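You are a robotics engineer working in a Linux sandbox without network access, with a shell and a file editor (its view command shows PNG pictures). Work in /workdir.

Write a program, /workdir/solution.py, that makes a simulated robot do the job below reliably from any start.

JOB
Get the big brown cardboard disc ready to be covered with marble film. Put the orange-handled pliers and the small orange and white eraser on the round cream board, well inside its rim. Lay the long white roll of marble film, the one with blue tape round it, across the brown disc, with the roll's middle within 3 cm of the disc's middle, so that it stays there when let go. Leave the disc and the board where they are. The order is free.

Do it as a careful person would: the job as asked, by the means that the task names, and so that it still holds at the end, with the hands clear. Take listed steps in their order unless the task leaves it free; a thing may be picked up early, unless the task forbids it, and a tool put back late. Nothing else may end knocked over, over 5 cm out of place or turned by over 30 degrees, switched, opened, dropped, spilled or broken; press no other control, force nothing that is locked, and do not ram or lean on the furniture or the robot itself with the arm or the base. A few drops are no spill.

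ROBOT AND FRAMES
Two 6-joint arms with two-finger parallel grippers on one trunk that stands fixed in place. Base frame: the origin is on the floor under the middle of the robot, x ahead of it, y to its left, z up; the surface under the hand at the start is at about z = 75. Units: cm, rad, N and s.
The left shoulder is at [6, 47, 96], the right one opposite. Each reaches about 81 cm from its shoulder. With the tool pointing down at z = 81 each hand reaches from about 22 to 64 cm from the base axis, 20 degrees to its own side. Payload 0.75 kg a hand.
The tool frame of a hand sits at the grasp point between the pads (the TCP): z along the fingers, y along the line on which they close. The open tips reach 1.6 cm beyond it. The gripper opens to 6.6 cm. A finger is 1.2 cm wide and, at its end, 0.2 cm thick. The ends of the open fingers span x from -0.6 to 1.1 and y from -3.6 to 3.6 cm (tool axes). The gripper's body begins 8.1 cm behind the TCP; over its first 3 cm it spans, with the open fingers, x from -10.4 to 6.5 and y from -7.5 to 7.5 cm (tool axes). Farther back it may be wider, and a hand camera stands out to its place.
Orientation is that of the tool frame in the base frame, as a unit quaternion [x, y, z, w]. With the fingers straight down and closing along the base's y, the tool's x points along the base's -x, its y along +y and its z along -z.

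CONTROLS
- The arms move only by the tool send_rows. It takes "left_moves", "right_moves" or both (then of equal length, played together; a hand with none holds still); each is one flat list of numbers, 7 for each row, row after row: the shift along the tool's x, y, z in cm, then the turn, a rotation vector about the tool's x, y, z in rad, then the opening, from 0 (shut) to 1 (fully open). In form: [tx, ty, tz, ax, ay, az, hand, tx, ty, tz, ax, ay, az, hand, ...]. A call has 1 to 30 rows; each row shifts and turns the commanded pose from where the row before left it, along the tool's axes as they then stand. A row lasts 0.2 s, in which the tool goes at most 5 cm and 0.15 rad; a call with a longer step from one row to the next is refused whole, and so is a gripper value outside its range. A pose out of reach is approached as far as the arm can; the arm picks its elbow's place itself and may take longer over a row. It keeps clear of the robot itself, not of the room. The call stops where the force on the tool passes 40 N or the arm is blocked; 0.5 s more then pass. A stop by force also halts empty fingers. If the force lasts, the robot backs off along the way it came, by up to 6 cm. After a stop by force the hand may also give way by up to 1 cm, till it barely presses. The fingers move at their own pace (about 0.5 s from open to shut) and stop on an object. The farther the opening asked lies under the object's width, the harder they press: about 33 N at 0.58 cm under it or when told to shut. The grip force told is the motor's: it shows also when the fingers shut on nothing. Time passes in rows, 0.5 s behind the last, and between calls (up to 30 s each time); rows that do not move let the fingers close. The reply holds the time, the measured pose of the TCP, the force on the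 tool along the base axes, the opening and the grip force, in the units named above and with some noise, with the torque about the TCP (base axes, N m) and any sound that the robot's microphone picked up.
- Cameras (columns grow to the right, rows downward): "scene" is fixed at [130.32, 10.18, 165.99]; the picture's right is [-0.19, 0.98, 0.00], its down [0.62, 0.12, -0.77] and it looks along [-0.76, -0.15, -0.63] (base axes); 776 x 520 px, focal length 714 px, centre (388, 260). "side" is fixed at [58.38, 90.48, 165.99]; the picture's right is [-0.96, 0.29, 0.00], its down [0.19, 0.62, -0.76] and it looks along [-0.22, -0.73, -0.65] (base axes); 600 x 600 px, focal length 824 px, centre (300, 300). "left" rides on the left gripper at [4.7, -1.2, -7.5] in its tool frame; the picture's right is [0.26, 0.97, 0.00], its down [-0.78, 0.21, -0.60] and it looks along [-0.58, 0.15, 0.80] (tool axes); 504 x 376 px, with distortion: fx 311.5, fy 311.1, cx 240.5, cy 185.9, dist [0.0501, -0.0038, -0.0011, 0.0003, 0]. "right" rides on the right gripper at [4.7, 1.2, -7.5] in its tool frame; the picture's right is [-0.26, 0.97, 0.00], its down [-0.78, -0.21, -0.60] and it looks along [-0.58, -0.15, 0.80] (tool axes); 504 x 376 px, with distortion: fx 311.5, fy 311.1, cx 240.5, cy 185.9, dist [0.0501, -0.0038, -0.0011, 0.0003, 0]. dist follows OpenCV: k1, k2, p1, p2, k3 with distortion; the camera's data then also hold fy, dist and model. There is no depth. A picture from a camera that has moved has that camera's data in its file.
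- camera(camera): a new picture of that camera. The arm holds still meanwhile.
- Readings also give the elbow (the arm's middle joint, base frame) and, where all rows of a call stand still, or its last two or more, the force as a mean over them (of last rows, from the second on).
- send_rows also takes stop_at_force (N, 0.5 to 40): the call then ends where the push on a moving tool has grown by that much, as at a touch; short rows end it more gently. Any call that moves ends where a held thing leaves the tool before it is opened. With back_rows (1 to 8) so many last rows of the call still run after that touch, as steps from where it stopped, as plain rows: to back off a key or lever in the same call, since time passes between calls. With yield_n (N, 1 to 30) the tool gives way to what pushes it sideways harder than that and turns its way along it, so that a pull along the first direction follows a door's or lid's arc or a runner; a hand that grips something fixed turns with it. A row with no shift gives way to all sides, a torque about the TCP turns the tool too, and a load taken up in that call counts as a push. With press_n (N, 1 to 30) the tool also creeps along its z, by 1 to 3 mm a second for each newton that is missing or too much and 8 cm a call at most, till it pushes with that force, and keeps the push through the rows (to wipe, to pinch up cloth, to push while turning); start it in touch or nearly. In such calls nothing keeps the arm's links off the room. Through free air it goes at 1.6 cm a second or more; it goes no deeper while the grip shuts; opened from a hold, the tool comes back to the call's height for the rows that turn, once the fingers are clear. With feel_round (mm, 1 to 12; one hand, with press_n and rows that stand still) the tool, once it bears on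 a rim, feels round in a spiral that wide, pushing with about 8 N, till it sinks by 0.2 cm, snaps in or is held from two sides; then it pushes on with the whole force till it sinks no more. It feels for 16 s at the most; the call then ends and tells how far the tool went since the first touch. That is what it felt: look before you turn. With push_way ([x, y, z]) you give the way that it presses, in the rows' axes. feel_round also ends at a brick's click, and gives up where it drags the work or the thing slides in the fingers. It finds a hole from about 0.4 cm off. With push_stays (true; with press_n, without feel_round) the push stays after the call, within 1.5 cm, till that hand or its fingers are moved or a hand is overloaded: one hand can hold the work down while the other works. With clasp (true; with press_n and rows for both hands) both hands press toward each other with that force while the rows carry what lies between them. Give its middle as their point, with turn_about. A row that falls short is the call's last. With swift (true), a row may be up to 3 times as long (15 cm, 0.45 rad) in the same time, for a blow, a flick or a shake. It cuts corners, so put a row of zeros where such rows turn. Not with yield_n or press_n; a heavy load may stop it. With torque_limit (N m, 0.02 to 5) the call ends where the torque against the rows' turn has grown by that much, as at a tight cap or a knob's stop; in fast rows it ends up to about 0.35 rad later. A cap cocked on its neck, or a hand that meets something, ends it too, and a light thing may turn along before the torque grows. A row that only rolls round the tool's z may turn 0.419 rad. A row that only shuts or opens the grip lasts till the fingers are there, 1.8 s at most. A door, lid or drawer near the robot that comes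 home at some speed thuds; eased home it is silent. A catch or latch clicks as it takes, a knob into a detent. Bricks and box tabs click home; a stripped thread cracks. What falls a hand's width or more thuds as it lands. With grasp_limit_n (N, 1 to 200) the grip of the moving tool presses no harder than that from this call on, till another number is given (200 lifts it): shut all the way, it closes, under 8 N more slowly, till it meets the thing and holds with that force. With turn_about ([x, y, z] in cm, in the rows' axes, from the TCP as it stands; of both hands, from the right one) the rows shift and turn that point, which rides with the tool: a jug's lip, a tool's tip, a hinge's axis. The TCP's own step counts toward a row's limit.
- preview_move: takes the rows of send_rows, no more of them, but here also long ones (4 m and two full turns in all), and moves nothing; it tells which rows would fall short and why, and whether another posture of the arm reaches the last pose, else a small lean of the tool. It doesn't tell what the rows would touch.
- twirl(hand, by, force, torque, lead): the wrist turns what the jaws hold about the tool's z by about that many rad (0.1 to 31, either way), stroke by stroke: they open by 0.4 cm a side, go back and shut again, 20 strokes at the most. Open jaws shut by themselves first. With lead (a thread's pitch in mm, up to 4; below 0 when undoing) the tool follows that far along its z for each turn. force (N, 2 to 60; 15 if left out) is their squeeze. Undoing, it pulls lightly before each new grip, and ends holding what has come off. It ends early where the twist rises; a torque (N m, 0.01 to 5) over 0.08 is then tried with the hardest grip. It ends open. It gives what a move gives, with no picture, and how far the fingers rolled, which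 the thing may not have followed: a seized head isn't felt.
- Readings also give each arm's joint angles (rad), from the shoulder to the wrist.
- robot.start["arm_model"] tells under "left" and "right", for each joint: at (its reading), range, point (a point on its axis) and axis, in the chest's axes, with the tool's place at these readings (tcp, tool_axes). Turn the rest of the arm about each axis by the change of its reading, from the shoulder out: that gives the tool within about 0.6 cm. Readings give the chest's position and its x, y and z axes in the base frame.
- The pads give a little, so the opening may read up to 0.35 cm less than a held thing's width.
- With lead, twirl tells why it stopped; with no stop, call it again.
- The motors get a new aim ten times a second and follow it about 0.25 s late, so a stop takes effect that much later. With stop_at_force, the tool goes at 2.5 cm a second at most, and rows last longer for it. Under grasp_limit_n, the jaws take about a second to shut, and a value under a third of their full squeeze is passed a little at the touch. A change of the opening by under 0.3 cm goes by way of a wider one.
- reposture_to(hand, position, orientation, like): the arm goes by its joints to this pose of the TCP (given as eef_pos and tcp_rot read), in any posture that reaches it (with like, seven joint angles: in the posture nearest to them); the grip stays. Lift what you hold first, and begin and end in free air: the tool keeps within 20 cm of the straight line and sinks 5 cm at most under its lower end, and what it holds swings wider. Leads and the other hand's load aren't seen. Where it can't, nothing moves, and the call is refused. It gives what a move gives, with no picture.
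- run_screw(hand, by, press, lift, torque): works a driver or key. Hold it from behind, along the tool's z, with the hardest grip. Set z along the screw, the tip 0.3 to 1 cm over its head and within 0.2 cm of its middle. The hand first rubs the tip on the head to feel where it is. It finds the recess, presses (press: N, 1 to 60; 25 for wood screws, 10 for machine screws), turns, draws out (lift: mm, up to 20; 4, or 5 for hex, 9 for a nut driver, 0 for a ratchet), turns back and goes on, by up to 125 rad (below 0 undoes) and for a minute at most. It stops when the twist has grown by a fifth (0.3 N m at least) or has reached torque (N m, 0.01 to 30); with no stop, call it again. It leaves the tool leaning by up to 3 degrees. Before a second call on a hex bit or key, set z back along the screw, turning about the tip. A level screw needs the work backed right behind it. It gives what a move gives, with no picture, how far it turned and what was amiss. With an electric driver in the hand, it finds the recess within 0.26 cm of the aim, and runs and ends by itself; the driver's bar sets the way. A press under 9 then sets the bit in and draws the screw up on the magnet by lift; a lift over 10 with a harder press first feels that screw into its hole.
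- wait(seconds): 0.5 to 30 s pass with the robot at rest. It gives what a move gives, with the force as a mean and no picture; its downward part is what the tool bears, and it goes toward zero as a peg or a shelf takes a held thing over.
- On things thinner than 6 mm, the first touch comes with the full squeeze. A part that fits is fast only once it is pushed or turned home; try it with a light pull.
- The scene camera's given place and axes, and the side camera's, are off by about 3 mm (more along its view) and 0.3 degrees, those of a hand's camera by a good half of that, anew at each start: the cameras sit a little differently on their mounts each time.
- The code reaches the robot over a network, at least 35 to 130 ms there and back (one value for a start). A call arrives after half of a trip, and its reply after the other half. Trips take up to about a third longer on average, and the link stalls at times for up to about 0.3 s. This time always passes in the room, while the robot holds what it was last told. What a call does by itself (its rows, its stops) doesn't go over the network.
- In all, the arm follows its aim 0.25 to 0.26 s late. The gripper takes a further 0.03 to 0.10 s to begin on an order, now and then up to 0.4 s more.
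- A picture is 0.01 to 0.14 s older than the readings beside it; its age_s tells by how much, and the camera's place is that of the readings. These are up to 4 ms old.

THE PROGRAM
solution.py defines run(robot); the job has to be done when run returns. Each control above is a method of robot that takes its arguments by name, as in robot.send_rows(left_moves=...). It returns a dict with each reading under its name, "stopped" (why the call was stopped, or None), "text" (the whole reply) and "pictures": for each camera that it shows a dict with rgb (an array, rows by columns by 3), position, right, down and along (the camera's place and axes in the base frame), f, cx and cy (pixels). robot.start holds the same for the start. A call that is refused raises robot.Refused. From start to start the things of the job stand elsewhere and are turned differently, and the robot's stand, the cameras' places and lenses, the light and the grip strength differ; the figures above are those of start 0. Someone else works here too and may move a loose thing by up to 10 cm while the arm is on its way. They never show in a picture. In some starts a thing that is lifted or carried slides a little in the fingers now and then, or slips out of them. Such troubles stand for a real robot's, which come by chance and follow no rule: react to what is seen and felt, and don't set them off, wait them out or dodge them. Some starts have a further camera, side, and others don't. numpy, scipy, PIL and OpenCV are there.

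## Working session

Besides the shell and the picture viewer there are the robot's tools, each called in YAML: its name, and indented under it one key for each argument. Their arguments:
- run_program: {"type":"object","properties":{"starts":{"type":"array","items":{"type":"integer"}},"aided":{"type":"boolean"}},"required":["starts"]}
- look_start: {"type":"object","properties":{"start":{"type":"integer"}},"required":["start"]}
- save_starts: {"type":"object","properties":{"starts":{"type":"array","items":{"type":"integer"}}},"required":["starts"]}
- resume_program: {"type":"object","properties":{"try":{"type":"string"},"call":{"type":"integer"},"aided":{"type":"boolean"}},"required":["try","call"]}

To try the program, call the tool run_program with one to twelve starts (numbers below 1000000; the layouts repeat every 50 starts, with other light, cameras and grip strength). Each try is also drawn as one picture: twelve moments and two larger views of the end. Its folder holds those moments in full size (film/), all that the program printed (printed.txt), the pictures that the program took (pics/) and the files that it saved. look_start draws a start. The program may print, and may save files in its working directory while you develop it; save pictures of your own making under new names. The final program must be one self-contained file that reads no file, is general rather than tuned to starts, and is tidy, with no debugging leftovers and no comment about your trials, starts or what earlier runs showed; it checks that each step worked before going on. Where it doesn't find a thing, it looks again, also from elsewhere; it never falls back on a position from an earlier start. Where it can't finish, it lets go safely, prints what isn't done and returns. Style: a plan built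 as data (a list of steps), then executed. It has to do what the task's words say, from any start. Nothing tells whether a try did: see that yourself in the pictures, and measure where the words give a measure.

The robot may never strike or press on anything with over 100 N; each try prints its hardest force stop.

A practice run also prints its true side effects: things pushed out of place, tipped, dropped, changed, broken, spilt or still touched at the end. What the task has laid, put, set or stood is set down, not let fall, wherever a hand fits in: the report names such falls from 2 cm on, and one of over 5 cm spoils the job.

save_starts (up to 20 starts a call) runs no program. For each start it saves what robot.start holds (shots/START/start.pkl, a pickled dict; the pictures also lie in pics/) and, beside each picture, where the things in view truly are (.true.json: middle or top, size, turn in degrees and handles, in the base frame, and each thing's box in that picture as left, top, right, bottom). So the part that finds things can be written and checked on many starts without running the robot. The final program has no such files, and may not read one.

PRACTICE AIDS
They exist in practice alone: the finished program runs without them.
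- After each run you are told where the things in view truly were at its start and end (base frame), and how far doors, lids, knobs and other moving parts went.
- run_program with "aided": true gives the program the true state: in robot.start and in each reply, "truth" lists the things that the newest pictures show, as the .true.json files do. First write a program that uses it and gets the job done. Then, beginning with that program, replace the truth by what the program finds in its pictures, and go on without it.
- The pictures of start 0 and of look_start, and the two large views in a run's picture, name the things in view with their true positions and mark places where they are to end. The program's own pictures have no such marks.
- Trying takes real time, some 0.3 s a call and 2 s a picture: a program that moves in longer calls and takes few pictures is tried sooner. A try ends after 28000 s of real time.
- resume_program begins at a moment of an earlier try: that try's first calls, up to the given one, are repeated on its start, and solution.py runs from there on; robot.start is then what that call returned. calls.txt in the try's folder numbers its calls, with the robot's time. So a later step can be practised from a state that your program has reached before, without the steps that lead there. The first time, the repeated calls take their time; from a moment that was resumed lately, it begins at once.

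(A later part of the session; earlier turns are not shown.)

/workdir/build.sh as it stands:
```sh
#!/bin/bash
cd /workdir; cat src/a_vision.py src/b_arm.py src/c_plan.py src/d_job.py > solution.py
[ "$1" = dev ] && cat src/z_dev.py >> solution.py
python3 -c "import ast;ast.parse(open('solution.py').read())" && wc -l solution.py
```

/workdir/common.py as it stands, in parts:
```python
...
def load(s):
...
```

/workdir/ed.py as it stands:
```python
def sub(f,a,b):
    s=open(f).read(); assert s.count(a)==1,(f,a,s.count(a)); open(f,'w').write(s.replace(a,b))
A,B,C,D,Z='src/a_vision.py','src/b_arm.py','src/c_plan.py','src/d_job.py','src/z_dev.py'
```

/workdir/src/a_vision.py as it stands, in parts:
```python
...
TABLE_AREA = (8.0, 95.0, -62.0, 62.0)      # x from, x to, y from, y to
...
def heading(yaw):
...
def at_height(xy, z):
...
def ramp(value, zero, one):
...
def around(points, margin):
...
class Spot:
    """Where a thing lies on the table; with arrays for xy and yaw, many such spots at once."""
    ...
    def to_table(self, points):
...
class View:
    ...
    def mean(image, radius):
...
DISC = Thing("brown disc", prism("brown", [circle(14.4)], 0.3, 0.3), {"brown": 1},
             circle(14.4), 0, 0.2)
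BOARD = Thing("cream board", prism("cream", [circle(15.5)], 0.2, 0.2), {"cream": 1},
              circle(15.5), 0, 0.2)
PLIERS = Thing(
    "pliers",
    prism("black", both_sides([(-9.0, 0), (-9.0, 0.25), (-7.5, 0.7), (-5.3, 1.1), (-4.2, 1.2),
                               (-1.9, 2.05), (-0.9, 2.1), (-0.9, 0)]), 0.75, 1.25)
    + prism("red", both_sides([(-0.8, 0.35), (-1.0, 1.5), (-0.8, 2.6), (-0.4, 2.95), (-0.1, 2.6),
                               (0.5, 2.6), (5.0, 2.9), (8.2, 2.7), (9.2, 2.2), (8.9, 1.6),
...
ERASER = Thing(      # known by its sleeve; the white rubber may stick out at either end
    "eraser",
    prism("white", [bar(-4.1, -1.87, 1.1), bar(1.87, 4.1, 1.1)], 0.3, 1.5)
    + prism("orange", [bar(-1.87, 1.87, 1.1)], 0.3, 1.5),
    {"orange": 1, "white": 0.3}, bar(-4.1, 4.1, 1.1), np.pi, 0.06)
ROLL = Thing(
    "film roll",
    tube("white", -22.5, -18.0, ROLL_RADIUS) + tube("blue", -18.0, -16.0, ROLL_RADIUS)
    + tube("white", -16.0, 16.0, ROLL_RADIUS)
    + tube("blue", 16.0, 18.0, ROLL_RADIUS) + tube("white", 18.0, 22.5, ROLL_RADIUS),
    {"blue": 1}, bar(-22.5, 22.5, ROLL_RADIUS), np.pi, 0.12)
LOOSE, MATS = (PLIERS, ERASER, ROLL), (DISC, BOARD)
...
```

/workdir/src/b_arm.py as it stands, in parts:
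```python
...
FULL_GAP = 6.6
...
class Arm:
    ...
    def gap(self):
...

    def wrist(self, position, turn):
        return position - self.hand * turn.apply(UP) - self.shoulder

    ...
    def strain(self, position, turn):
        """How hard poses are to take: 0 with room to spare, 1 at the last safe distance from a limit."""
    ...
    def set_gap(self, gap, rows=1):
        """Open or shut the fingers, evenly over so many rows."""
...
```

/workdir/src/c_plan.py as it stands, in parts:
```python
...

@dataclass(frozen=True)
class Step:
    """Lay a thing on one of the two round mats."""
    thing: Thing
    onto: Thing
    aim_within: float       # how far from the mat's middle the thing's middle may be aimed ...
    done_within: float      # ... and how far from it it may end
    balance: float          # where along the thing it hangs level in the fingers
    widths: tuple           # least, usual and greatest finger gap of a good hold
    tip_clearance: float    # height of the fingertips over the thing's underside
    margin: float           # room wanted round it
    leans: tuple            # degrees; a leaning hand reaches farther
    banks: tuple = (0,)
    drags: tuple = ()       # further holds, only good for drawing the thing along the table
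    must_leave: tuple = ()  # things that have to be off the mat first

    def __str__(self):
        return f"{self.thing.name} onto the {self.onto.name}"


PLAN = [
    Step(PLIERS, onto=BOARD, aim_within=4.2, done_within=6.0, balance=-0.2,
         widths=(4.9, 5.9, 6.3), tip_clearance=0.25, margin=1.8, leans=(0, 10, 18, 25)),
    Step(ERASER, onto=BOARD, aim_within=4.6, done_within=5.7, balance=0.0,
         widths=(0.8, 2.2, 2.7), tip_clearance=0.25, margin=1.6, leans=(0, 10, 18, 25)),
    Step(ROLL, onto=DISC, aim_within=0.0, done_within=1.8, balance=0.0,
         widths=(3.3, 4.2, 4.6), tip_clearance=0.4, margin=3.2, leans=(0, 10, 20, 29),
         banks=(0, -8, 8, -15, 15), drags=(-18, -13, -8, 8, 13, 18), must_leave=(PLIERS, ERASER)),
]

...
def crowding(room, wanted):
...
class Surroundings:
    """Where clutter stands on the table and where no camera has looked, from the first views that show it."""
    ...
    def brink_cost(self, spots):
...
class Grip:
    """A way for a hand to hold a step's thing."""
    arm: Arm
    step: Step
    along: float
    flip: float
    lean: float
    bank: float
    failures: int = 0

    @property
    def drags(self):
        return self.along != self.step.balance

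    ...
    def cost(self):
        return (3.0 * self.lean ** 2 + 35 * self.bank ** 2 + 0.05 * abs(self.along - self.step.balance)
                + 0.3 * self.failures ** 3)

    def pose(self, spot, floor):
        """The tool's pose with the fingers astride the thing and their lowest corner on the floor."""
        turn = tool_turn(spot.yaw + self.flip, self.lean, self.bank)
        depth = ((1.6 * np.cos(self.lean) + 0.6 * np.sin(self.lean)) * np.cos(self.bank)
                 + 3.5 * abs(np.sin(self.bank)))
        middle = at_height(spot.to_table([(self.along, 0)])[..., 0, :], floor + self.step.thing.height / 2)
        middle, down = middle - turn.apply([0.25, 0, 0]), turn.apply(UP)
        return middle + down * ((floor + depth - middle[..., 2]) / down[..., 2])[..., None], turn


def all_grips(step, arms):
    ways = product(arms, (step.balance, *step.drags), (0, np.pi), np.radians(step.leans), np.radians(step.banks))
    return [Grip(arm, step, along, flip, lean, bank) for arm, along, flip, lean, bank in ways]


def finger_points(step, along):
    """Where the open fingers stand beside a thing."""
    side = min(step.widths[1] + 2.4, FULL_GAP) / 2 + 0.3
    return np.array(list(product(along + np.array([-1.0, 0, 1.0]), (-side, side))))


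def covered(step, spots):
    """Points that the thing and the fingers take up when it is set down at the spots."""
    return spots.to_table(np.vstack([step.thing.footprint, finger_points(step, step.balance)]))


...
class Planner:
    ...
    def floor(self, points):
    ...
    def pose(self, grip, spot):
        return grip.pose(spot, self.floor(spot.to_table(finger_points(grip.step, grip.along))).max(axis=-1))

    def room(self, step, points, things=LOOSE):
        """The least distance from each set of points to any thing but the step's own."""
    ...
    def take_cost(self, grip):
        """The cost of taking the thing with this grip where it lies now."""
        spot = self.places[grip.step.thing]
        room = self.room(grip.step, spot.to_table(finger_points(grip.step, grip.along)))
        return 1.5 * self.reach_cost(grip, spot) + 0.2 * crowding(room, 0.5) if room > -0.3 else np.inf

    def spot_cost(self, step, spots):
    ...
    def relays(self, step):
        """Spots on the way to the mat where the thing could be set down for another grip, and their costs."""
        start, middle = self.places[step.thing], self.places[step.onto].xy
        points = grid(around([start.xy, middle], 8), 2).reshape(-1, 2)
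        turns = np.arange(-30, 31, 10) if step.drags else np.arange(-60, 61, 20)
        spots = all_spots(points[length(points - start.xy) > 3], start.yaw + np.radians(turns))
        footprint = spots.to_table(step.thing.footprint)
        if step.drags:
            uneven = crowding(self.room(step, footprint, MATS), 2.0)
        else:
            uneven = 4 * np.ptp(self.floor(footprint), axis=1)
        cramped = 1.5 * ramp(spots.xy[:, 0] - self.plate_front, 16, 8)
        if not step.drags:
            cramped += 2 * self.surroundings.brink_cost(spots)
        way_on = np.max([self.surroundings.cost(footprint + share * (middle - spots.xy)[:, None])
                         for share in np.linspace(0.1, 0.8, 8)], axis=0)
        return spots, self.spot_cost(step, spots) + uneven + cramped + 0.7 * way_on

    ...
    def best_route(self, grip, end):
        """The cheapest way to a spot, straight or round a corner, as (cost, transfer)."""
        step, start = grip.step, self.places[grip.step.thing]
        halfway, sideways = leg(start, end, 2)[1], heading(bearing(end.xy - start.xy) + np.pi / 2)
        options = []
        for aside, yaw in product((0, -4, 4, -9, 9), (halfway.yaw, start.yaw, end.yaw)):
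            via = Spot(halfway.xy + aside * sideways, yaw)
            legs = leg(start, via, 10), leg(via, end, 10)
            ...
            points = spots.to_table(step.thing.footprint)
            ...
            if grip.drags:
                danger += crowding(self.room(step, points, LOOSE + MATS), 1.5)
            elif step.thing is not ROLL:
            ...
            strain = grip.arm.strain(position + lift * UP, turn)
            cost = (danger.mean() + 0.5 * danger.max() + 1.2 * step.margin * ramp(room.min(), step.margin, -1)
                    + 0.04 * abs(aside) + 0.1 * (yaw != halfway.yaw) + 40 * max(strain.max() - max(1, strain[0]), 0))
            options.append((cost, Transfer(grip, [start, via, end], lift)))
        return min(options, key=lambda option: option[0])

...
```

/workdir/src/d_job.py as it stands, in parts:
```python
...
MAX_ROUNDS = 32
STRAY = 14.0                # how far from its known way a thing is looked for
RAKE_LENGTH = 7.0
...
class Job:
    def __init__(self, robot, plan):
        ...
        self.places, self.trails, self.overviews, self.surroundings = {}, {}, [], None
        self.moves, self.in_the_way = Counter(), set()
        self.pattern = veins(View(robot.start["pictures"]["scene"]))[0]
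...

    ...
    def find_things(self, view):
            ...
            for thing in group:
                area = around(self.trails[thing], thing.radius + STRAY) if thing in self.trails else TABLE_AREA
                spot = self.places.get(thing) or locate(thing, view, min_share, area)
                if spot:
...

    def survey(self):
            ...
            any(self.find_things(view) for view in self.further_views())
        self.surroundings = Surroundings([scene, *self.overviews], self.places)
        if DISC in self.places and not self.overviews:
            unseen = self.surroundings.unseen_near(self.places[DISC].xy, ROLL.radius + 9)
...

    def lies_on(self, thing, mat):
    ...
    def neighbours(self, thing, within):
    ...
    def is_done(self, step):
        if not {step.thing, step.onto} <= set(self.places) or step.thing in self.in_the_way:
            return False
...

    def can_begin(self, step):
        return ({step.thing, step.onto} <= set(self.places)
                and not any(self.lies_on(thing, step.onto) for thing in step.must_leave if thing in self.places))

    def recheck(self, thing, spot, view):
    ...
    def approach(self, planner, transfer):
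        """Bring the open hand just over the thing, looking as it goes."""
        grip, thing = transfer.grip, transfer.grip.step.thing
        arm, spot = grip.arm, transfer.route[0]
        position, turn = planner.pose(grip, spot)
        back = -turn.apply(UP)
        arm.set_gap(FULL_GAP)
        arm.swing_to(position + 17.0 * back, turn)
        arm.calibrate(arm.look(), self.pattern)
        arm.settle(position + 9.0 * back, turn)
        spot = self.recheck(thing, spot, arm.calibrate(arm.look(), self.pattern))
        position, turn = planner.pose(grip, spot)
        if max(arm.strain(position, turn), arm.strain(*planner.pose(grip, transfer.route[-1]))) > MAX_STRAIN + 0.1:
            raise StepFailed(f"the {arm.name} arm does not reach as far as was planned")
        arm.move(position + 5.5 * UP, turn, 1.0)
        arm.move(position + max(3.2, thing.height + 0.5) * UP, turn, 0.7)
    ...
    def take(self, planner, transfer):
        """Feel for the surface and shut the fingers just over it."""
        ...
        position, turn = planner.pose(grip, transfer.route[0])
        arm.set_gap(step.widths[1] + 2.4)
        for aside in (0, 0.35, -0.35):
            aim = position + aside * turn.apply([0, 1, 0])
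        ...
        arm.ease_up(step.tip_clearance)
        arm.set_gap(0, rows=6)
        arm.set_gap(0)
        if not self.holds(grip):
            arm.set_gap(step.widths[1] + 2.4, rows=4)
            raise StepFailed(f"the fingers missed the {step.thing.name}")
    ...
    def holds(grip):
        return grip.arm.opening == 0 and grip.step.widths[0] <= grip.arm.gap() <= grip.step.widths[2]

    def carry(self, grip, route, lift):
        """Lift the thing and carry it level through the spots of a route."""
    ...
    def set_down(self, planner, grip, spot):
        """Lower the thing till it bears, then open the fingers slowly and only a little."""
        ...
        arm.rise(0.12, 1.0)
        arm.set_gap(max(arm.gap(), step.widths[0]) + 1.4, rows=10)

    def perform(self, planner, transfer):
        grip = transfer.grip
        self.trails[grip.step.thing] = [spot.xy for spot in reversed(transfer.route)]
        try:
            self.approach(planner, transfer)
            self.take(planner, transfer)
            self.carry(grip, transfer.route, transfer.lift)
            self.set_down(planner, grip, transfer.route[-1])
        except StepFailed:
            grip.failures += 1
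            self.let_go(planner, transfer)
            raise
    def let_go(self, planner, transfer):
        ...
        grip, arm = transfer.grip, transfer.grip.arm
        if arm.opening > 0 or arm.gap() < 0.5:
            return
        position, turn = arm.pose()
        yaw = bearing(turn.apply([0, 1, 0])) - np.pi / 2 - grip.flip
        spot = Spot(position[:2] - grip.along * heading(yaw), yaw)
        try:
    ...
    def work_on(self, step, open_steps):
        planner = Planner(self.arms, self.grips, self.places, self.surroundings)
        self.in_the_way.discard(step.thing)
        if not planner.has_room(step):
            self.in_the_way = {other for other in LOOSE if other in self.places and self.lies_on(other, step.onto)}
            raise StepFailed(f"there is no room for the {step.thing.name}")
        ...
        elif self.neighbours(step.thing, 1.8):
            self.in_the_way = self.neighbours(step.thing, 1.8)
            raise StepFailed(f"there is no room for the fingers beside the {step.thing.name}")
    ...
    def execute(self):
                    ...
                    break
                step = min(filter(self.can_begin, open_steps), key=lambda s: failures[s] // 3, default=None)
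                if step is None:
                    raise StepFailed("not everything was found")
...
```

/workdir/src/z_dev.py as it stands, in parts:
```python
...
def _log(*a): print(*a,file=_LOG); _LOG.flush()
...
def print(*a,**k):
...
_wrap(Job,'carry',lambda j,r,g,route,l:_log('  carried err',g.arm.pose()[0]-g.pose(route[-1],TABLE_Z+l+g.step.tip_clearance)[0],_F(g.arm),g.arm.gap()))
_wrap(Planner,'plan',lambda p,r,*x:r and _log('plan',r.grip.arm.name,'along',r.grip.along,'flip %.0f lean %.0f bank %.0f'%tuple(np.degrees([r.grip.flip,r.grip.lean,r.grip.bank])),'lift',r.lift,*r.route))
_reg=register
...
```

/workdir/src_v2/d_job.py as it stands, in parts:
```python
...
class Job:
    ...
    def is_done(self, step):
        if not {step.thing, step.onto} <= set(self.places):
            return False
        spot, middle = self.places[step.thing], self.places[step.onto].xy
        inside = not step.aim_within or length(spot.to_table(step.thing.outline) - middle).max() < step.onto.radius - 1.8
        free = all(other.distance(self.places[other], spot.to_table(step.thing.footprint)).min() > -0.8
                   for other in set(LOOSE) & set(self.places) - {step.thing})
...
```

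View /workdir/runs/013_start83/film.png

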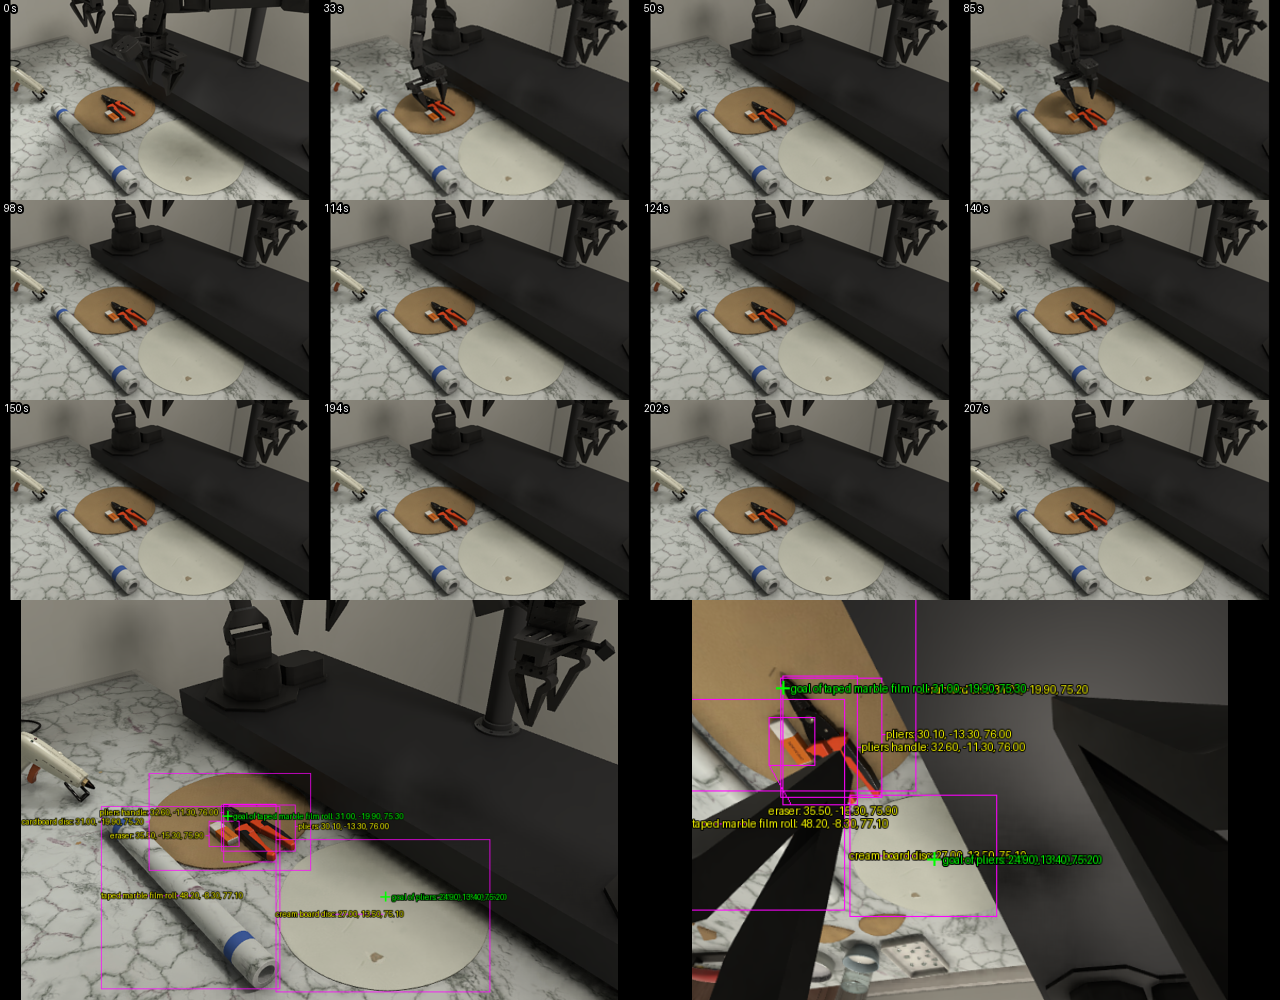

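```bash
cd /workdir && grep -v "^    T" runs/013_start88/log.txt | cut -c1-190 | sed -n '/## film/,$p' | head -60; grep -n "" runs/013_start88/calls.txt | sed -n '135,175p' | cut -d: -f2- | tr '\n' ';'; ls runs/013_start88/film; sed -n 98,142p runs/013_start82/log.txt | grep -v "^    T" | cut -c1-150
```

```text
## film roll onto the brown disc: right hand, from (57.8, -8.6) at 90 deg to (31.2, -18.8) at 80 deg
  gap 6.6 -> 6.6 0.1 F [-0.7  8.   2.5]
  look [-5.7  -2.44  2.4 ] [-0.62  0.89 -0.85]
    m r t141.7 [ 56.65 -12.75  84.96] err [ 0.23 -0.29  0.31] [ 0.2 -0.4 -0.2] F [-17.9  -8.1   1.8] gap 6.6
    m r t142.5 [ 56.65 -12.75  84.96] err [-0.15  0.08 -0.06] [-0.3  0.3  0.1] F [-23.7 -10.2   1.3] gap 6.6
  look [-5.47 -2.44  3.08] [-0.73  1.02 -0.87]
  recheck film roll (57.6, -8.6) at 90 deg [-0.14  0.07] -0.1 m0.73
    m r t145.3 [57.62 -8.32 82.66] err [ 0.   -0.11 -0.06] [0.3 0.1 0.5] F [-28.  -13.3   1.3] gap 6.6
    m r t146.3 [57.62 -8.32 81.82] err [ 0.07  0.06 -0.06] [-0.1 -0.  -0.1] F [-5.9 -4.3  4.9] gap 6.6
  recheck film roll (57.7, -8.6) at 90 deg [ 0.03 -0.05] 0.3 m0.78
  gap 6.6 -> 6.6 0.1 F [-5.  -3.8  4.4]
    m r t149.1 [57.65 -8.37 79.66] err [0.13 0.05 0.21] [-0.2 -0.1 -0.4] F [-3.2 -0.9  5.1] gap 6.6
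    m r t149.9 [57.65 -8.37 79.06] err [ 0.   -0.01  0.17] [ 0.  -0.4  0. ] F [7.1 3.9 5.2] gap 6.6
  touch 0.27
    m r t156.3 [57.48 -8.51 77.83] err [-0.15 -0.21 -0.37] [-0.4  0.9  0.1] F [-19.9  -9.7   0.6] gap 6.6
    m r t157.1 [57.48 -8.51 77.83] err [ 0.08  0.12 -0.13] [ 0.5 -0.   0.2] F [19.4  8.4 -2.7] gap 6.6
  gap 0 -> 4.15 32.4 F [-0.1 -1.2 -0.3]
  gap 0 -> 4.15 32.4 F [-1.2 -0.4 -0.5]
    m r t162.2 [57.65 -8.37 80.26] err [-0.51 -0.21 -1.94] [-1.2  1.2 -0.1] F [ -3.8  -3.  -12. ] gap 4.15
    m r t164.0 [57.65 -8.37 80.26] err [0.04 0.01 0.  ] [ 0.1  0.4 -0.3] F [ -3.4  -1.6 -10.3] gap 4.15
## Looking again, because the right arm was stopped: stopped in row 7 (right hand): the held thing left the tool; the commanded pose is now the measured one.
    m r t167.7 [55.51 -9.13 84.48] err [-0.12 -0.17 -1.65] [-0.9  1.  -0.2] F [-4.1 -2.1 -8.4] gap 0.0
    m r t169.9 [ 54.52 -12.57  92.5 ] err [-0.04 -0.18 -0.03] [ 0.2  0.1 -0.3] F [18.6  9.5 -2.1] gap 0.0
survey pliers (26.1, 12.6) at 103 deg m0.96 | eraser (33.3, 14.1) at 75 deg m0.98 | film ro (58.7, -8.6) at 90 deg m0.85 | brown d (31.2, -18.9) at -0 deg m0.91 | cream b (28.9, 14.9) at 0 d
plan right along 0.0 flip 0 lean 20 bank -15 lift 2.7 (58.7, -8.6) at 90 deg (44.9, -13.7) at 80 deg (31.2, -18.9) at 80 deg
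## film roll onto the brown disc: right hand, from (58.7, -8.6) at 90 deg to (31.2, -18.9) at 80 deg
  gap 6.6 -> 6.61 0.1 F [2.1 8.5 1.5]
  look [-4.42 -3.96  1.64] [-0.68  1.03 -0.95]
    m r t184.8 [ 56.38 -11.57  85.73] err [ 0.38 -0.37 -0.4 ] [ 0.1 -0.  -0.3] F [-21.4 -12.6   0.6] gap 6.61
    m r t185.6 [ 56.38 -11.57  85.73] err [-0.05 -0.14 -0.51] [-0.4  0.6  0.1] F [22.2 10.8 -2.8] gap 6.61
    m r t186.4 [ 56.38 -11.57  85.73] err [-0.17  0.01 -0.54] [-0.5  0.7  0.2] F [ 9.6  3.3 -6.1] gap 6.61
  look [-4.44 -4.1   2.41] [-0.65  1.17 -0.73]
  recheck film roll (58.7, -8.5) at 90 deg [0.03 0.07] -0.0 m0.78
    m r t189.1 [58.59 -8.42 83.06] err [ 0.13 -0.03  0.91] [ 0.6 -0.7  0. ] F [-27.2 -16.2   0.7] gap 6.61
    m r t190.3 [58.59 -8.42 82.21] err [ 0.21  0.13 -0.06] [-0.2 -0.3  0.1] F [-26.5 -16.4   1.4] gap 6.61
  recheck film roll (58.6, -8.6) at 90 deg [-0.11 -0.05] 0.3 m0.78
  gap 6.6 -> 6.61 0.1 F [-25.3 -14.4   1.2]
    m r t193.0 [58.48 -8.47 80.06] err [-0.05  0.01 -0.1 ] [ 0.4  0.5 -0.3] F [7.  5.3 4.8] gap 6.61
    m r t193.8 [58.48 -8.47 79.46] err [-0.05 -0.08 -0.07] [-0.1  0.2  0. ] F [6.7 2.1 5. ] gap 6.61
  touch -0.12
    m r t201.8 [58.4  -8.47 77.84] err [-0.23 -0.16 -0.28] [-0.5  0.3 -0. ] F [19.7 10.5 -7.8] gap 6.61
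    m r t202.6 [58.4  -8.47 77.84] err [-0.03  0.07  0.19] [-0.1 -0.1  0.1] F [-23.8 -13.9   3.7] gap 6.61
  gap 0 -> 4.22 32.9 F [3.7 1.3 3.6]
  gap 0 -> 4.22 32.9 F [1.8 1.2 4.4]
    m r t207.6 [58.48 -8.47 80.66] err [ 0.19  0.   -0.12] [ 0.5 -0.1 -0.1] F [ 13.8   7.7 -10.4] gap 4.22
## Looking again, because the right arm was stopped: stopped in row 12 (right hand): the held thing left the tool; the commanded pose is now the measured one.
    m r t212.3 [ 52.03 -10.87  84.7 ] err [-0.01 -0.07 -0.86] [-0.5  1.   0.3] F [-4.1 -0.8 -8.2] gap 0.0
    m r t214.3 [ 50.02 -13.21  92.98] err [ 0.11 -0.04  0.1 ] [-0.  -0.5 -0.4] F [18.3 11.9 -2.1] gap 0.0
  look [-4.55 -6.63  0.95] [-0.48  1.   -0.5 ]
  look [-4.75 -5.84  0.63] [-0.45  0.95 -0.46]
  look [-5.06 -5.42  0.59] [-0.46  0.91 -0.41]
survey pliers (26.0, 12.7) at 103 deg m0.97 | eraser (33.3, 14.2) at 75 deg m0.98 | brown d (31.2, -18.8) at -0 deg m0.91 | cream b (28.9, 14.9) at 0 deg m0.86
## Looking again, because not everything was found.
  look [-4.35 -6.32  1.07] [-0.33  0.83 -0.35]
  look [-4.65 -5.56  0.79] [-0.32  0.83 -0.34]
  look [-4.98 -5.12  0.73] [-0.31  0.83 -0.32]
survey pliers (26.0, 12.7) at 103 deg m0.97 | eraser (33.3, 14.2) at 75 deg m0.99 | brown d (31.1, -18.8) at 0 deg m0.89 | cream b (28.9, 14.9) at 0 deg m0.86
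## Looking again, because not everything was found.
  look [-4.23 -6.14  1.08] [-0.19  0.76 -0.27]
  look [-4.56 -5.31  0.96] [-0.19  0.78 -0.27]
135 190.3 s send_rows;136 190.4 s camera;137 190.5 s camera;138 191.6 s send_rows;139 193.0 s send_rows;140 193.8 s send_rows;141 194.6 s send_rows;142 195.4 s send_rows;143 196.2 s send_rows;144 197.0 s send_rows;145 197.8 s send_rows;146 198.7 s send_rows;147 199.4 s send_rows;148 200.2 s send_rows;149 201.0 s send_rows;150 201.8 s send_rows;151 202.6 s send_rows;152 205.0 s send_rows;153 205.8 s send_rows;154 207.6 s send_rows;155 210.5 s send_rows;156 212.3 s send_rows;157 214.3 s send_rows;158 217.5 s send_rows;159 217.6 s camera;160 219.0 s camera;161 223.3 s send_rows;162 223.3 s camera;163 226.3 s send_rows;164 229.8 s send_rows;165 229.8 s camera;166 233.1 s send_rows;167 236.8 s send_rows;168 236.9 s camera;169 240.3 s send_rows;170 241.3 s camera;171 242.8 s camera;172 247.1 s send_rows;173 247.2 s camera;174 250.2 s send_rows;175 253.7 s send_rows;00_0s.png
01_24s.png
02_47s.png
03_69s.png
04_92s.png
05_114s.png
06_140s.png
07_164s.png
08_187s.png
09_218s.png
10_265s.png
11_311s.png
plan left along 0.0 flip 180 lean 0 bank 0 lift 2.7 (42.7, 9.2) at 109 deg (29.4, 5.4) at 114 deg (23.6, 18.0) at 120 deg
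## eraser onto the cream board: left hand, from (42.7, 9.2) at 109 deg to (23.6, 18.0) at 120 deg
  gap 6.6 -> 6.56 0.1 F [  0.9 -10.8   4.4]
  look [ 2.21 -1.97  0.38] [ 0.38  0.02 -0.27]
    m l t135.0 [42.78  8.92 85.6 ] err [ 0.1   0.07 -0.17] [0.7 0.4 0.1] F [ 2.6 -4.2  6.3] gap 6.56
  look [ 2.13 -1.87 -0.15] [ 0.45 -0.04 -0.16]
  recheck eraser (42.8, 8.8) at 108 deg [ 0.06 -0.32] -0.6 m0.98
    m l t136.8 [42.84  8.6  82.1 ] err [ 0.03  0.14 -0.21] [-0.1  0.3  0.3] F [ 4.9 -3.7  4.2] gap 6.56
    m l t138.0 [42.84  8.6  79.8 ] err [0.14 0.08 0.07] [-0.1 -0.   0.1] F [ 2.2 -0.6  4.9] gap 6.56
  recheck eraser (42.7, 9.1) at 109 deg [-0.06  0.26] 0.3 m0.94
  gap 4.6 -> 4.58 0.0 F [-3.6  4.5  3.6]
    m l t140.2 [42.78  8.86 79.1 ] err [-0.   -0.02  0.07] [ 0.1 -0.1 -0.2] F [ 3.4 -3.6  5.1] gap 4.58
    m l t140.9 [42.78  8.86 78.5 ] err [-0.01 -0.02  0.11] [-0.1 -0.3  0.1] F [ 2.5 -2.6  4.5] gap 4.58
  touch -0.07
    m l t149.0 [42.78  8.97 76.78] err [-0.02  0.   -0.21] [-0.2  0.1  0.1] F [ 13.6 -15.2  -6.9] gap 4.61
    m l t149.9 [42.78  8.97 76.78] err [ 0.29 -0.14  0.3 ] [ 0.  -0.2 -0.1] F [ 3.2 -4.3 -5.8] gap 4.57
    m l t150.7 [42.78  8.97 76.78] err [-0.01  0.01 -0.18] [-0.3  0.   0.2] F [ 17.2 -16.4  -6. ] gap 4.57
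    m l t151.5 [42.78  8.97 76.78] err [0.02 0.08 0.04] [0.1 0.1 0.1] F [-3.7  2.8 -7.4] gap 4.57
  gap 0 -> 2.09 32.0 F [ 2.9 -2.7  0.3]
  gap 0 -> 2.09 32.3 F [ 2.7 -4.3 -0.8]
    m l t156.3 [42.78  8.86 79.55] err [-0.07 -0.1  -0.3 ] [ 0.1 -0.1 -0.2] F [-0.2 -1.  -8.5] gap 2.09
  carried err [ 0.04 -0.21  0.21] [  6.9 -10.8  -7.3] 2.09
    m l t164.5 [23.69 17.8  79.25] err [ 0.09 -0.    0.09] [-0.2  0.1 -0.2] F [ 0.7 -3.1  9.2] gap 2.08
    m l t165.4 [23.69 17.8  78.65] err [-0.05  0.17  0.  ] [ 0.4  0.2 -0. ] F [0.6 2.3 9. ] gap 2.09
  touch 0.47
    m l t171.0 [23.83 17.72 77.64] err [ 0.01 -0.05  0.  ] [-0.1 -0.4 -0. ] F [ 6.5 -9.  -9.4] gap 2.08
  gap 3.48 -> 3.44 0.0 F [ 4.6 -3.8 -7.5]
    m l t176.3 [23.84 17.69 80.73] err [ 0.08 -0.09 -0.09] [-0.1 -0.2 -0.2] F [ -0.8   2.3 -10.7] gap 3.44
    m l t178.3 [23.71 17.71 89.73] err [-0.25 -0.03  0.04] [-0.2  0.1 -0.3] F [-1.2  0.2 -9.7] gap 3.44
survey pliers (30.0, 20.2) at 119 deg m0.97 | eraser (23.9, 17.4) at 119 deg m0.99 | film ro (51.4, 7.1) at 90 deg m0.80 | brown d (29.8, -12.7) at 0 
```

View /workdir/runs/013_start88/film.png

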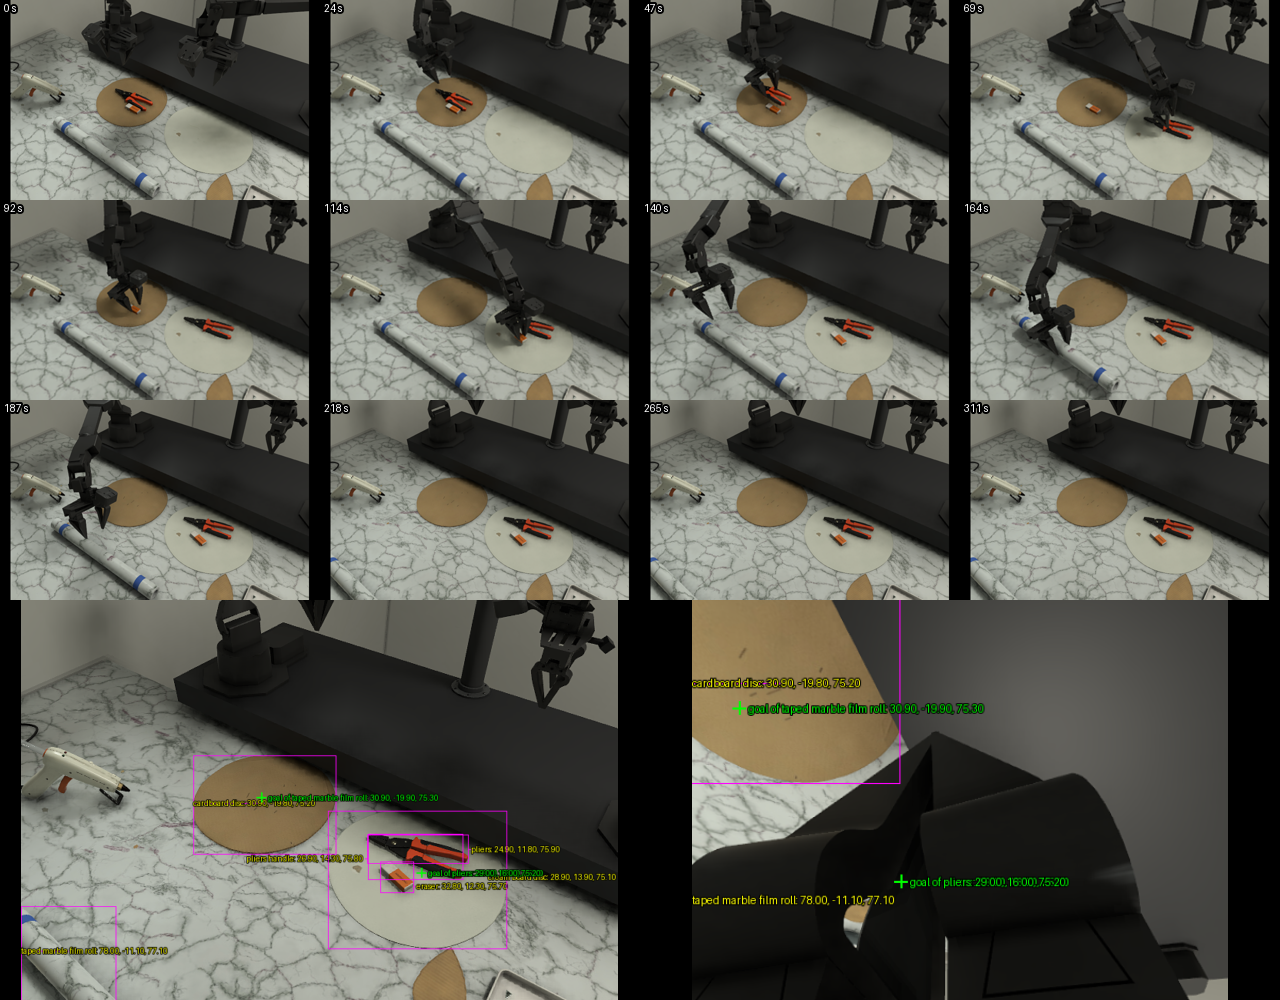

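```bash
cd /workdir && rm -rf src_v3 && cp -r src src_v3 && python - <<'E'
from ed import *
sub(C,'''@dataclass(frozen=True)
class Step:''','''@dataclass(frozen=True)
class Hold:
    """A place where the fingers can take a thing."""
    along: float            # from the thing's middle
    widths: tuple           # least, usual and greatest finger gap of a good hold
    shut_to: float = 0.0    # fingers that stop short do not squeeze a round thing away if it slips

    @property
    def open_to(self):
        return min(self.widths[1] + 2.4, FULL_GAP)

    @property
    def fingers(self):
        """Where the open fingers stand beside the thing."""
        side = self.open_to / 2 + 0.3
        return np.array(list(product(self.along + np.array([-1.0, 0, 1.0]), (-side, side))))


@dataclass(frozen=True)
class Step:''')
sub(C,'''    balance: float          # where along the thing it hangs level in the fingers
    widths: tuple           # least, usual and greatest finger gap of a good hold
''','''    hold: Hold              # where the thing hangs level in the fingers
''')
sub(C,'''    Step(PLIERS, onto=BOARD, aim_within=4.2, done_within=6.0, balance=-0.2,
         widths=(4.9, 5.9, 6.3), tip_clearance=0.25, margin=1.8, leans=(0, 10, 18, 25)),
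    Step(ERASER, onto=BOARD, aim_within=4.6, done_within=5.7, balance=0.0,
         widths=(0.8, 2.2, 2.7), tip_clearance=0.25, margin=1.6, leans=(0, 10, 18, 25)),
    Step(ROLL, onto=DISC, aim_within=0.0, done_within=1.8, balance=0.0,
         widths=(3.3, 4.2, 4.6), tip_clearance=0.4, margin=3.2, leans=(0, 10, 20, 29),
         banks=(0, -8, 8, -15, 15), drags=(-18, -13, -8, 8, 13, 18), must_leave=(PLIERS, ERASER)),
''','''    Step(PLIERS, onto=BOARD, aim_within=4.2, done_within=6.0, hold=Hold(-0.2, (4.9, 5.9, 6.3)),
         tip_clearance=0.25, margin=1.8, leans=(0, 10, 18, 25),
         drags=(Hold(-4.8, (1.5, 2.3, 3.5)), Hold(5.5, (4.6, 5.8, 6.3)))),
    Step(ERASER, onto=BOARD, aim_within=4.6, done_within=5.7, hold=Hold(0.0, (0.8, 2.2, 2.7)),
         tip_clearance=0.25, margin=1.6, leans=(0, 10, 18, 25)),
    Step(ROLL, onto=DISC, aim_within=0.0, done_within=1.8, hold=ROLL_HOLD,
         tip_clearance=0.4, margin=3.2, leans=(0, 10, 20, 29), banks=(0, -8, 8, -15, 15),
         drags=tuple(replace(ROLL_HOLD, along=along) for along in (-18, -13, -8, 8, 13, 18)),
         must_leave=(PLIERS, ERASER)),
''')
sub(C,'''PLAN = [
''','''ROLL_HOLD = Hold(0.0, (3.85, 4.2, 4.6), shut_to=3.45)
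PLAN = [
''')
sub(C,'''    along: float
    flip: float''','''    hold: Hold
    flip: float''')
sub(C,"return self.along != self.step.balance","return self.hold is not self.step.hold")
sub(C,'''        return (3.0 * self.lean ** 2 + 35 * self.bank ** 2 + 0.05 * abs(self.along - self.step.balance)
                + 0.3 * self.failures ** 3)''','''        off_balance = abs(self.hold.along) / self.step.thing.radius
        return 3.0 * self.lean ** 2 + 50 * self.bank ** 2 + 1.1 * off_balance + 0.3 * self.failures ** 3''')
sub(C,"middle = at_height(spot.to_table([(self.along, 0)])[..., 0, :], floor + self.step.thing.height / 2)",
      "middle = at_height(spot.to_table([(self.hold.along, 0)])[..., 0, :], floor + self.step.thing.height / 2)")
sub(C,'''    ways = product(arms, (step.balance, *step.drags), (0, np.pi), np.radians(step.leans), np.radians(step.banks))
    return [Grip(arm, step, along, flip, lean, bank) for arm, along, flip, lean, bank in ways]


def finger_points(step, along):
    """Where the open fingers stand beside a thing."""
    side = min(step.widths[1] + 2.4, FULL_GAP) / 2 + 0.3
    return np.array(list(product(along + np.array([-1.0, 0, 1.0]), (-side, side))))
''','''    ways = product(arms, (step.hold, *step.drags), (0, np.pi), np.radians(step.leans), np.radians(step.banks))
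    return [Grip(arm, step, hold, flip, lean, bank) for arm, hold, flip, lean, bank in ways]
''')
sub(C,"finger_points(step, step.balance)","step.hold.fingers")
sub(C,"self.floor(spot.to_table(finger_points(grip.step, grip.along)))","self.floor(spot.to_table(grip.hold.fingers))")
sub(C,"room = self.room(grip.step, spot.to_table(finger_points(grip.step, grip.along)))","room = self.room(grip.step, spot.to_table(grip.hold.fingers))")
sub(C,"turns = np.arange(-30, 31, 10) if step.drags else np.arange(-60, 61, 20)","turns = np.arange(-3, 4) * (10 if step.thing is ROLL else 20)")
sub(C,'''        if step.drags:
            uneven = crowding(self.room(step, footprint, MATS), 2.0)
        else:
            uneven = 4 * np.ptp(self.floor(footprint), axis=1)
        cramped = 1.5 * ramp(spots.xy[:, 0] - self.plate_front, 16, 8)
        if not step.drags:
            cramped += 2 * self.surroundings.brink_cost(spots)
''','''        if step.thing is ROLL:
            unsafe = crowding(self.room(step, footprint, MATS), 2.0)
        else:
            unsafe = 4 * np.ptp(self.floor(footprint), axis=1) + 2 * self.surroundings.brink_cost(spots)
        cramped = 1.5 * ramp(spots.xy[:, 0] - self.plate_front, 16, 8)
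''')
sub(C,"self.spot_cost(step, spots) + uneven + cramped","self.spot_cost(step, spots) + unsafe + cramped")
sub(C,'''        options = []
        for aside, yaw in product''','''        edges = tuple(mat for mat in MATS if self.room(step, start.to_table(step.thing.footprint), [mat]) > 0)
        options = []
        for aside, yaw in product''')
sub(C,"danger += crowding(self.room(step, points, LOOSE + MATS), 1.5)","danger += crowding(self.room(step, points, LOOSE + edges), 1.5)")
sub(C,'''            cost = (danger.mean() + 0.5 * danger.max() + 1.2 * step.margin * ramp(room.min(), step.margin, -1)
                    + 0.04 * abs(aside) + 0.1 * (yaw != halfway.yaw) + 40 * max(strain.max() - max(1, strain[0]), 0))
''','''            near = ramp(room, step.margin, -1)
            cost = (danger.mean() + 0.5 * danger.max() + step.margin * (1.2 * near.max() + 2 * near.mean())
                    + 0.04 * abs(aside) + 0.1 * (yaw != halfway.yaw)
                    + 40 * max(strain.max() - max(1, strain[0]), 0))
''')
# arm
sub(B,'''    def wrist(self, position, turn):''','''    def squeezes(self):
        return self.gap() > self.opening * FULL_GAP + 0.35

    def wrist(self, position, turn):''')
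# job
sub(D,"STRAY = 14.0                # how far from its known way a thing is looked for","STRAY = 14.0                # how far from its known way a thing is looked for at first")
sub(D,"self.moves, self.in_the_way = Counter(), set()","self.moves, self.misses, self.to_move = Counter(), Counter(), set()")
sub(D,'''                area = around(self.trails[thing], thing.radius + STRAY) if thing in self.trails else TABLE_AREA
''','''                margin = thing.radius + STRAY * (1 + self.misses[thing])
                area = around(self.trails[thing], margin) if thing in self.trails else TABLE_AREA
''')
sub(D,'''        self.surroundings = Surroundings([scene, *self.overviews], self.places)
        if DISC in''','''        self.misses = Counter({thing: self.misses[thing] + 1 for thing in LOOSE + MATS if thing not in self.places})
        self.surroundings = Surroundings([scene, *self.overviews], self.places)
        if DISC in''')
sub(D,"or step.thing in self.in_the_way:","or step.thing in self.to_move:")
sub(D,'''        return ({step.thing, step.onto} <= set(self.places)
                and not any(self.lies_on(thing, step.onto) for thing in step.must_leave if thing in self.places))
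''','''        if not {step.thing, step.onto} <= set(self.places):
            return False
        return step.thing in self.to_move or not any(
            self.lies_on(thing, step.onto) for thing in step.must_leave if thing in self.places)
''')
sub(D,'''        arm.set_gap(step.widths[1] + 2.4)
''','''        arm.set_gap(grip.hold.open_to)
''')
sub(D,'''        arm.set_gap(0, rows=6)
        arm.set_gap(0)
        if not self.holds(grip):
            arm.set_gap(step.widths[1] + 2.4, rows=4)''','''        arm.set_gap(grip.hold.shut_to, rows=6)
        arm.set_gap(grip.hold.shut_to)
        if not self.holds(grip):
            arm.set_gap(grip.hold.open_to, rows=4)''')
sub(D,"return grip.arm.opening == 0 and grip.step.widths[0] <= grip.arm.gap() <= grip.step.widths[2]",
      "return grip.arm.squeezes() and grip.hold.widths[0] <= grip.arm.gap() <= grip.hold.widths[2]")
sub(D,"arm.set_gap(max(arm.gap(), step.widths[0]) + 1.4, rows=10)","arm.set_gap(max(arm.gap(), grip.hold.widths[0]) + 1.4, rows=10)")
sub(D,'''        grip = transfer.grip
        self.trails[grip.step.thing] = [spot.xy for spot in reversed(transfer.route)]
        try:
            self.approach(planner, transfer)
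            self.take(planner, transfer)
            self.carry(grip, transfer.route, transfer.lift)
            self.set_down(planner, grip, transfer.route[-1])
        except StepFailed:
            grip.failures += 1
''','''        grip, thing = transfer.grip, transfer.grip.step.thing
        self.trails[thing] = [spot.xy for spot in reversed(transfer.route)]
        try:
            self.approach(planner, transfer)
            self.take(planner, transfer)
            self.to_move.add(thing)             # wherever it might fall, it has yet to be set down
            self.carry(grip, transfer.route, transfer.lift)
            self.set_down(planner, grip, transfer.route[-1])
            self.to_move.discard(thing)
        except StepFailed:
            for other in self.grips[grip.step]:
                other.failures += other.arm is grip.arm and other.hold is grip.hold
''')
sub(D,"        if arm.opening > 0 or arm.gap() < 0.5:\n","        if not arm.squeezes():\n")
sub(D,"spot = Spot(position[:2] - grip.along * heading(yaw), yaw)","spot = Spot(position[:2] - grip.hold.along * heading(yaw), yaw)")
sub(D,"        self.in_the_way.discard(step.thing)\n","        self.to_move.discard(step.thing)\n")
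sub(D,"self.in_the_way = {other for other in LOOSE","self.to_move |= {other for other in LOOSE")
sub(D,"self.in_the_way = self.neighbours(step.thing, 1.8)","self.to_move |= self.neighbours(step.thing, 1.8)")
sub(D,'''                step = min(filter(self.can_begin, open_steps), key=lambda s: failures[s] // 3, default=None)
''','''                step = min(filter(self.can_begin, open_steps), default=None,
                           key=lambda s: (failures[s] // 3, s.thing not in self.to_move))
''')
sub(Z,"r.grip.along","r.grip.hold.along")
s=open('t_plan.py').read().replace("g.along","g.hold.along"); open('t_plan.py','w').write(s)
E
./build.sh dev; grep -n "in_the_way\|\.balance\|step.widths" src/[abcd]*.py; grep -n "" runs/013_start83/calls.txt | sed -n '28,40p'; time python t_plan.py 20 40
```

```text
1313 solution.py
28:28 44.5 s send_rows
29:29 46.3 s send_rows
30:30 48.0 s send_rows
31:31 50.4 s send_rows
32:32 50.4 s camera
33:33 57.5 s send_rows
34:34 60.4 s send_rows
35:35 60.5 s camera
36:36 62.6 s send_rows
37:37 62.7 s camera
38:38 64.8 s send_rows
39:39 66.1 s send_rows
40:40 66.1 s camera
20 | pR l25 t20 h3.7 | pL l 0 t5 h2.7 d2.8 | eR l25 t60 h2.7 | eL l 0 t47 h3.7 d4.6 | fR l29 b t6 h2.7 d0.0 19s
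21 | pR l18 t0 h3.7 | pL l 0 t1 h2.7 d2.8 | eLf l25 t13 h2.7 d4.6 | fR l29 b a-13 t10 h2.7 | fR l29 b t8 h2.7 d0.0 18s
22 | pR l 0 t40 h3.7 | pLf l18 t5 h2.7 d2.8 | eR l10 t60 h2.7 | eL l25 t62 h3.7 d4.6 | fR l20 t55 h2.7 d0.0 16s
23 | pR l25 t1 h3.7 d4.2 | eR l25 t15 h2.7 d4.6 | fR l29 b a-18 t0 h2.7 | fR l29 b t18 h2.7 d0.0 15s
24 | pR l25 t1 h3.7 d2.8 | eR l25 t0 h2.7 d4.6 | fR l10 t18 h3.7 d0.0 12s
25 | pR l25 t0 h3.7 d3.5 | eR l25 t15 h2.7 d4.6 | fR l29 b t10 h2.7 d0.0 9s
26 | pR l25 t14 h3.7 d2.8 | eR l25 t15 h2.7 d4.6 | fR l20 b a-18 t0 h2.7 | fR l29 b t2 h2.7 d0.0 12s
27 | pR l25 t0 h3.7 d4.2 | eR l25 t14 h2.7 d4.6 | fR l29 b a-18 t30 h2.7 | fR l29 b t3 h2.7 d0.0 15s
28 | pR l18 t30 h3.7 d3.5 | eR l10 t20 h2.7 | eL l 0 t12 h3.7 d3.9 | fR l20 a-18 t0 h2.7 | fR l29 t2 h2.7 d0.0 15s
29 | pR l25 t31 h3.7 d4.2 | eLf l25 t42 h3.7 d3.9 | fLf l29 b t19 h2.7 d0.0 14s
30 | pR l25 t1 h3.7 d3.5 | eR l25 t15 h2.7 d4.6 | fR l29 b t14 h2.7 d0.0 9s
31 | pR l10 t20 h3.7 | pL l10 t4 h2.7 d2.8 | eLf l25 t1 h2.7 d4.6 | fR l29 b t6 h2.7 d0.0 17s
32 | pLf l25 t14 h3.7 d2.8 | eLf l18 t16 h2.7 d4.6 | fLf l29 t18 h2.7 d0.0 11s
33 | pR l25 t31 h3.7 d4.2 | eR l10 t0 h2.7 | eLf l25 t30 h3.7 d3.9 | fR l20 t3 h2.7 d0.0 12s
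34 | pLf l25 t0 h3.7 d2.1 | eLf l18 t0 h2.7 d4.6 | fLf l29 b t18 h2.7 d0.0 10s
35 | pLf l25 t1 h3.7 d2.1 | eLf l25 t0 h2.7 d4.6 | fLf l29 b t18 h3.7 d0.0 11s
36 | pR l25 t1 h3.7 d3.5 | eR l25 t15 h2.7 d4.6 | fR l20 b a-13 t10 h2.7 | fR l10 t8 h2.7 d0.0 12s
37 | pLf l25 t13 h3.7 d3.5 | eLf l18 t3 h2.7 d4.6 | fLf l29 b t14 h2.7 d0.0 13s
38 | pR l25 t15 h3.7 d3.5 | eR l25 t0 h2.7 | eLf l18 t16 h2.7 d3.9 | fR l29 b t10 h2.7 d0.0 10s
39 | pR l25 t1 h3.7 d3.5 | eR l25 t17 h2.7 d4.6 | fR l29 b t30 h2.7 d0.0 10s
real	2m38.272s
user	5m1.098s
sys	0m3.709s
```

```bash
cd /workdir && python - <<'E'
import pickle,json,numpy as np
st=pickle.load(open('shots/33/start.pkl','rb'))
print(st.keys())
m=json.dumps(st['arm_model'],default=lambda a:np.asarray(a).tolist())
open('src/z_dev.py','a').write('''_MODEL=%s
_run=run
def run(robot):
    st=robot.start
    if st['time']>1:
        _log('resumed',list(st.keys()),list(st.get('pictures',{})))
        st.setdefault('arm_model',_MODEL)
        st['pictures']={c:robot.camera(camera=c)['pictures'][c] for c in ('scene','left','right')}
        for n in ('left','right'):
            if st[n+'_finger_gap']<6:
                r=robot.send_rows(**{n+'_moves':[0,0,0,0,0,0,1.0]}); st.update({k:v for k,v in r.items() if k.startswith(n)})
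                st['pictures'][n]=robot.camera(camera=n)['pictures'][n]
    _run(robot)
'''%m)
E
./build.sh dev
```

```text
dict_keys(['stopped', 'text', 'time', 'left_eef_pos', 'left_tcp_rot', 'left_ft_force', 'left_ft_torque', 'left_finger_gap', 'left_grasp_force', 'left_joint angles', 'left_elbow', 'right_eef_pos', 'right_tcp_rot', 'right_ft_force', 'right_ft_torque', 'right_finger_gap', 'right_grasp_force', 'right_joint angles', 'right_elbow', 'chest position', 'chest axes', 'pictures', 'arm_model'])
1326 solution.py
```

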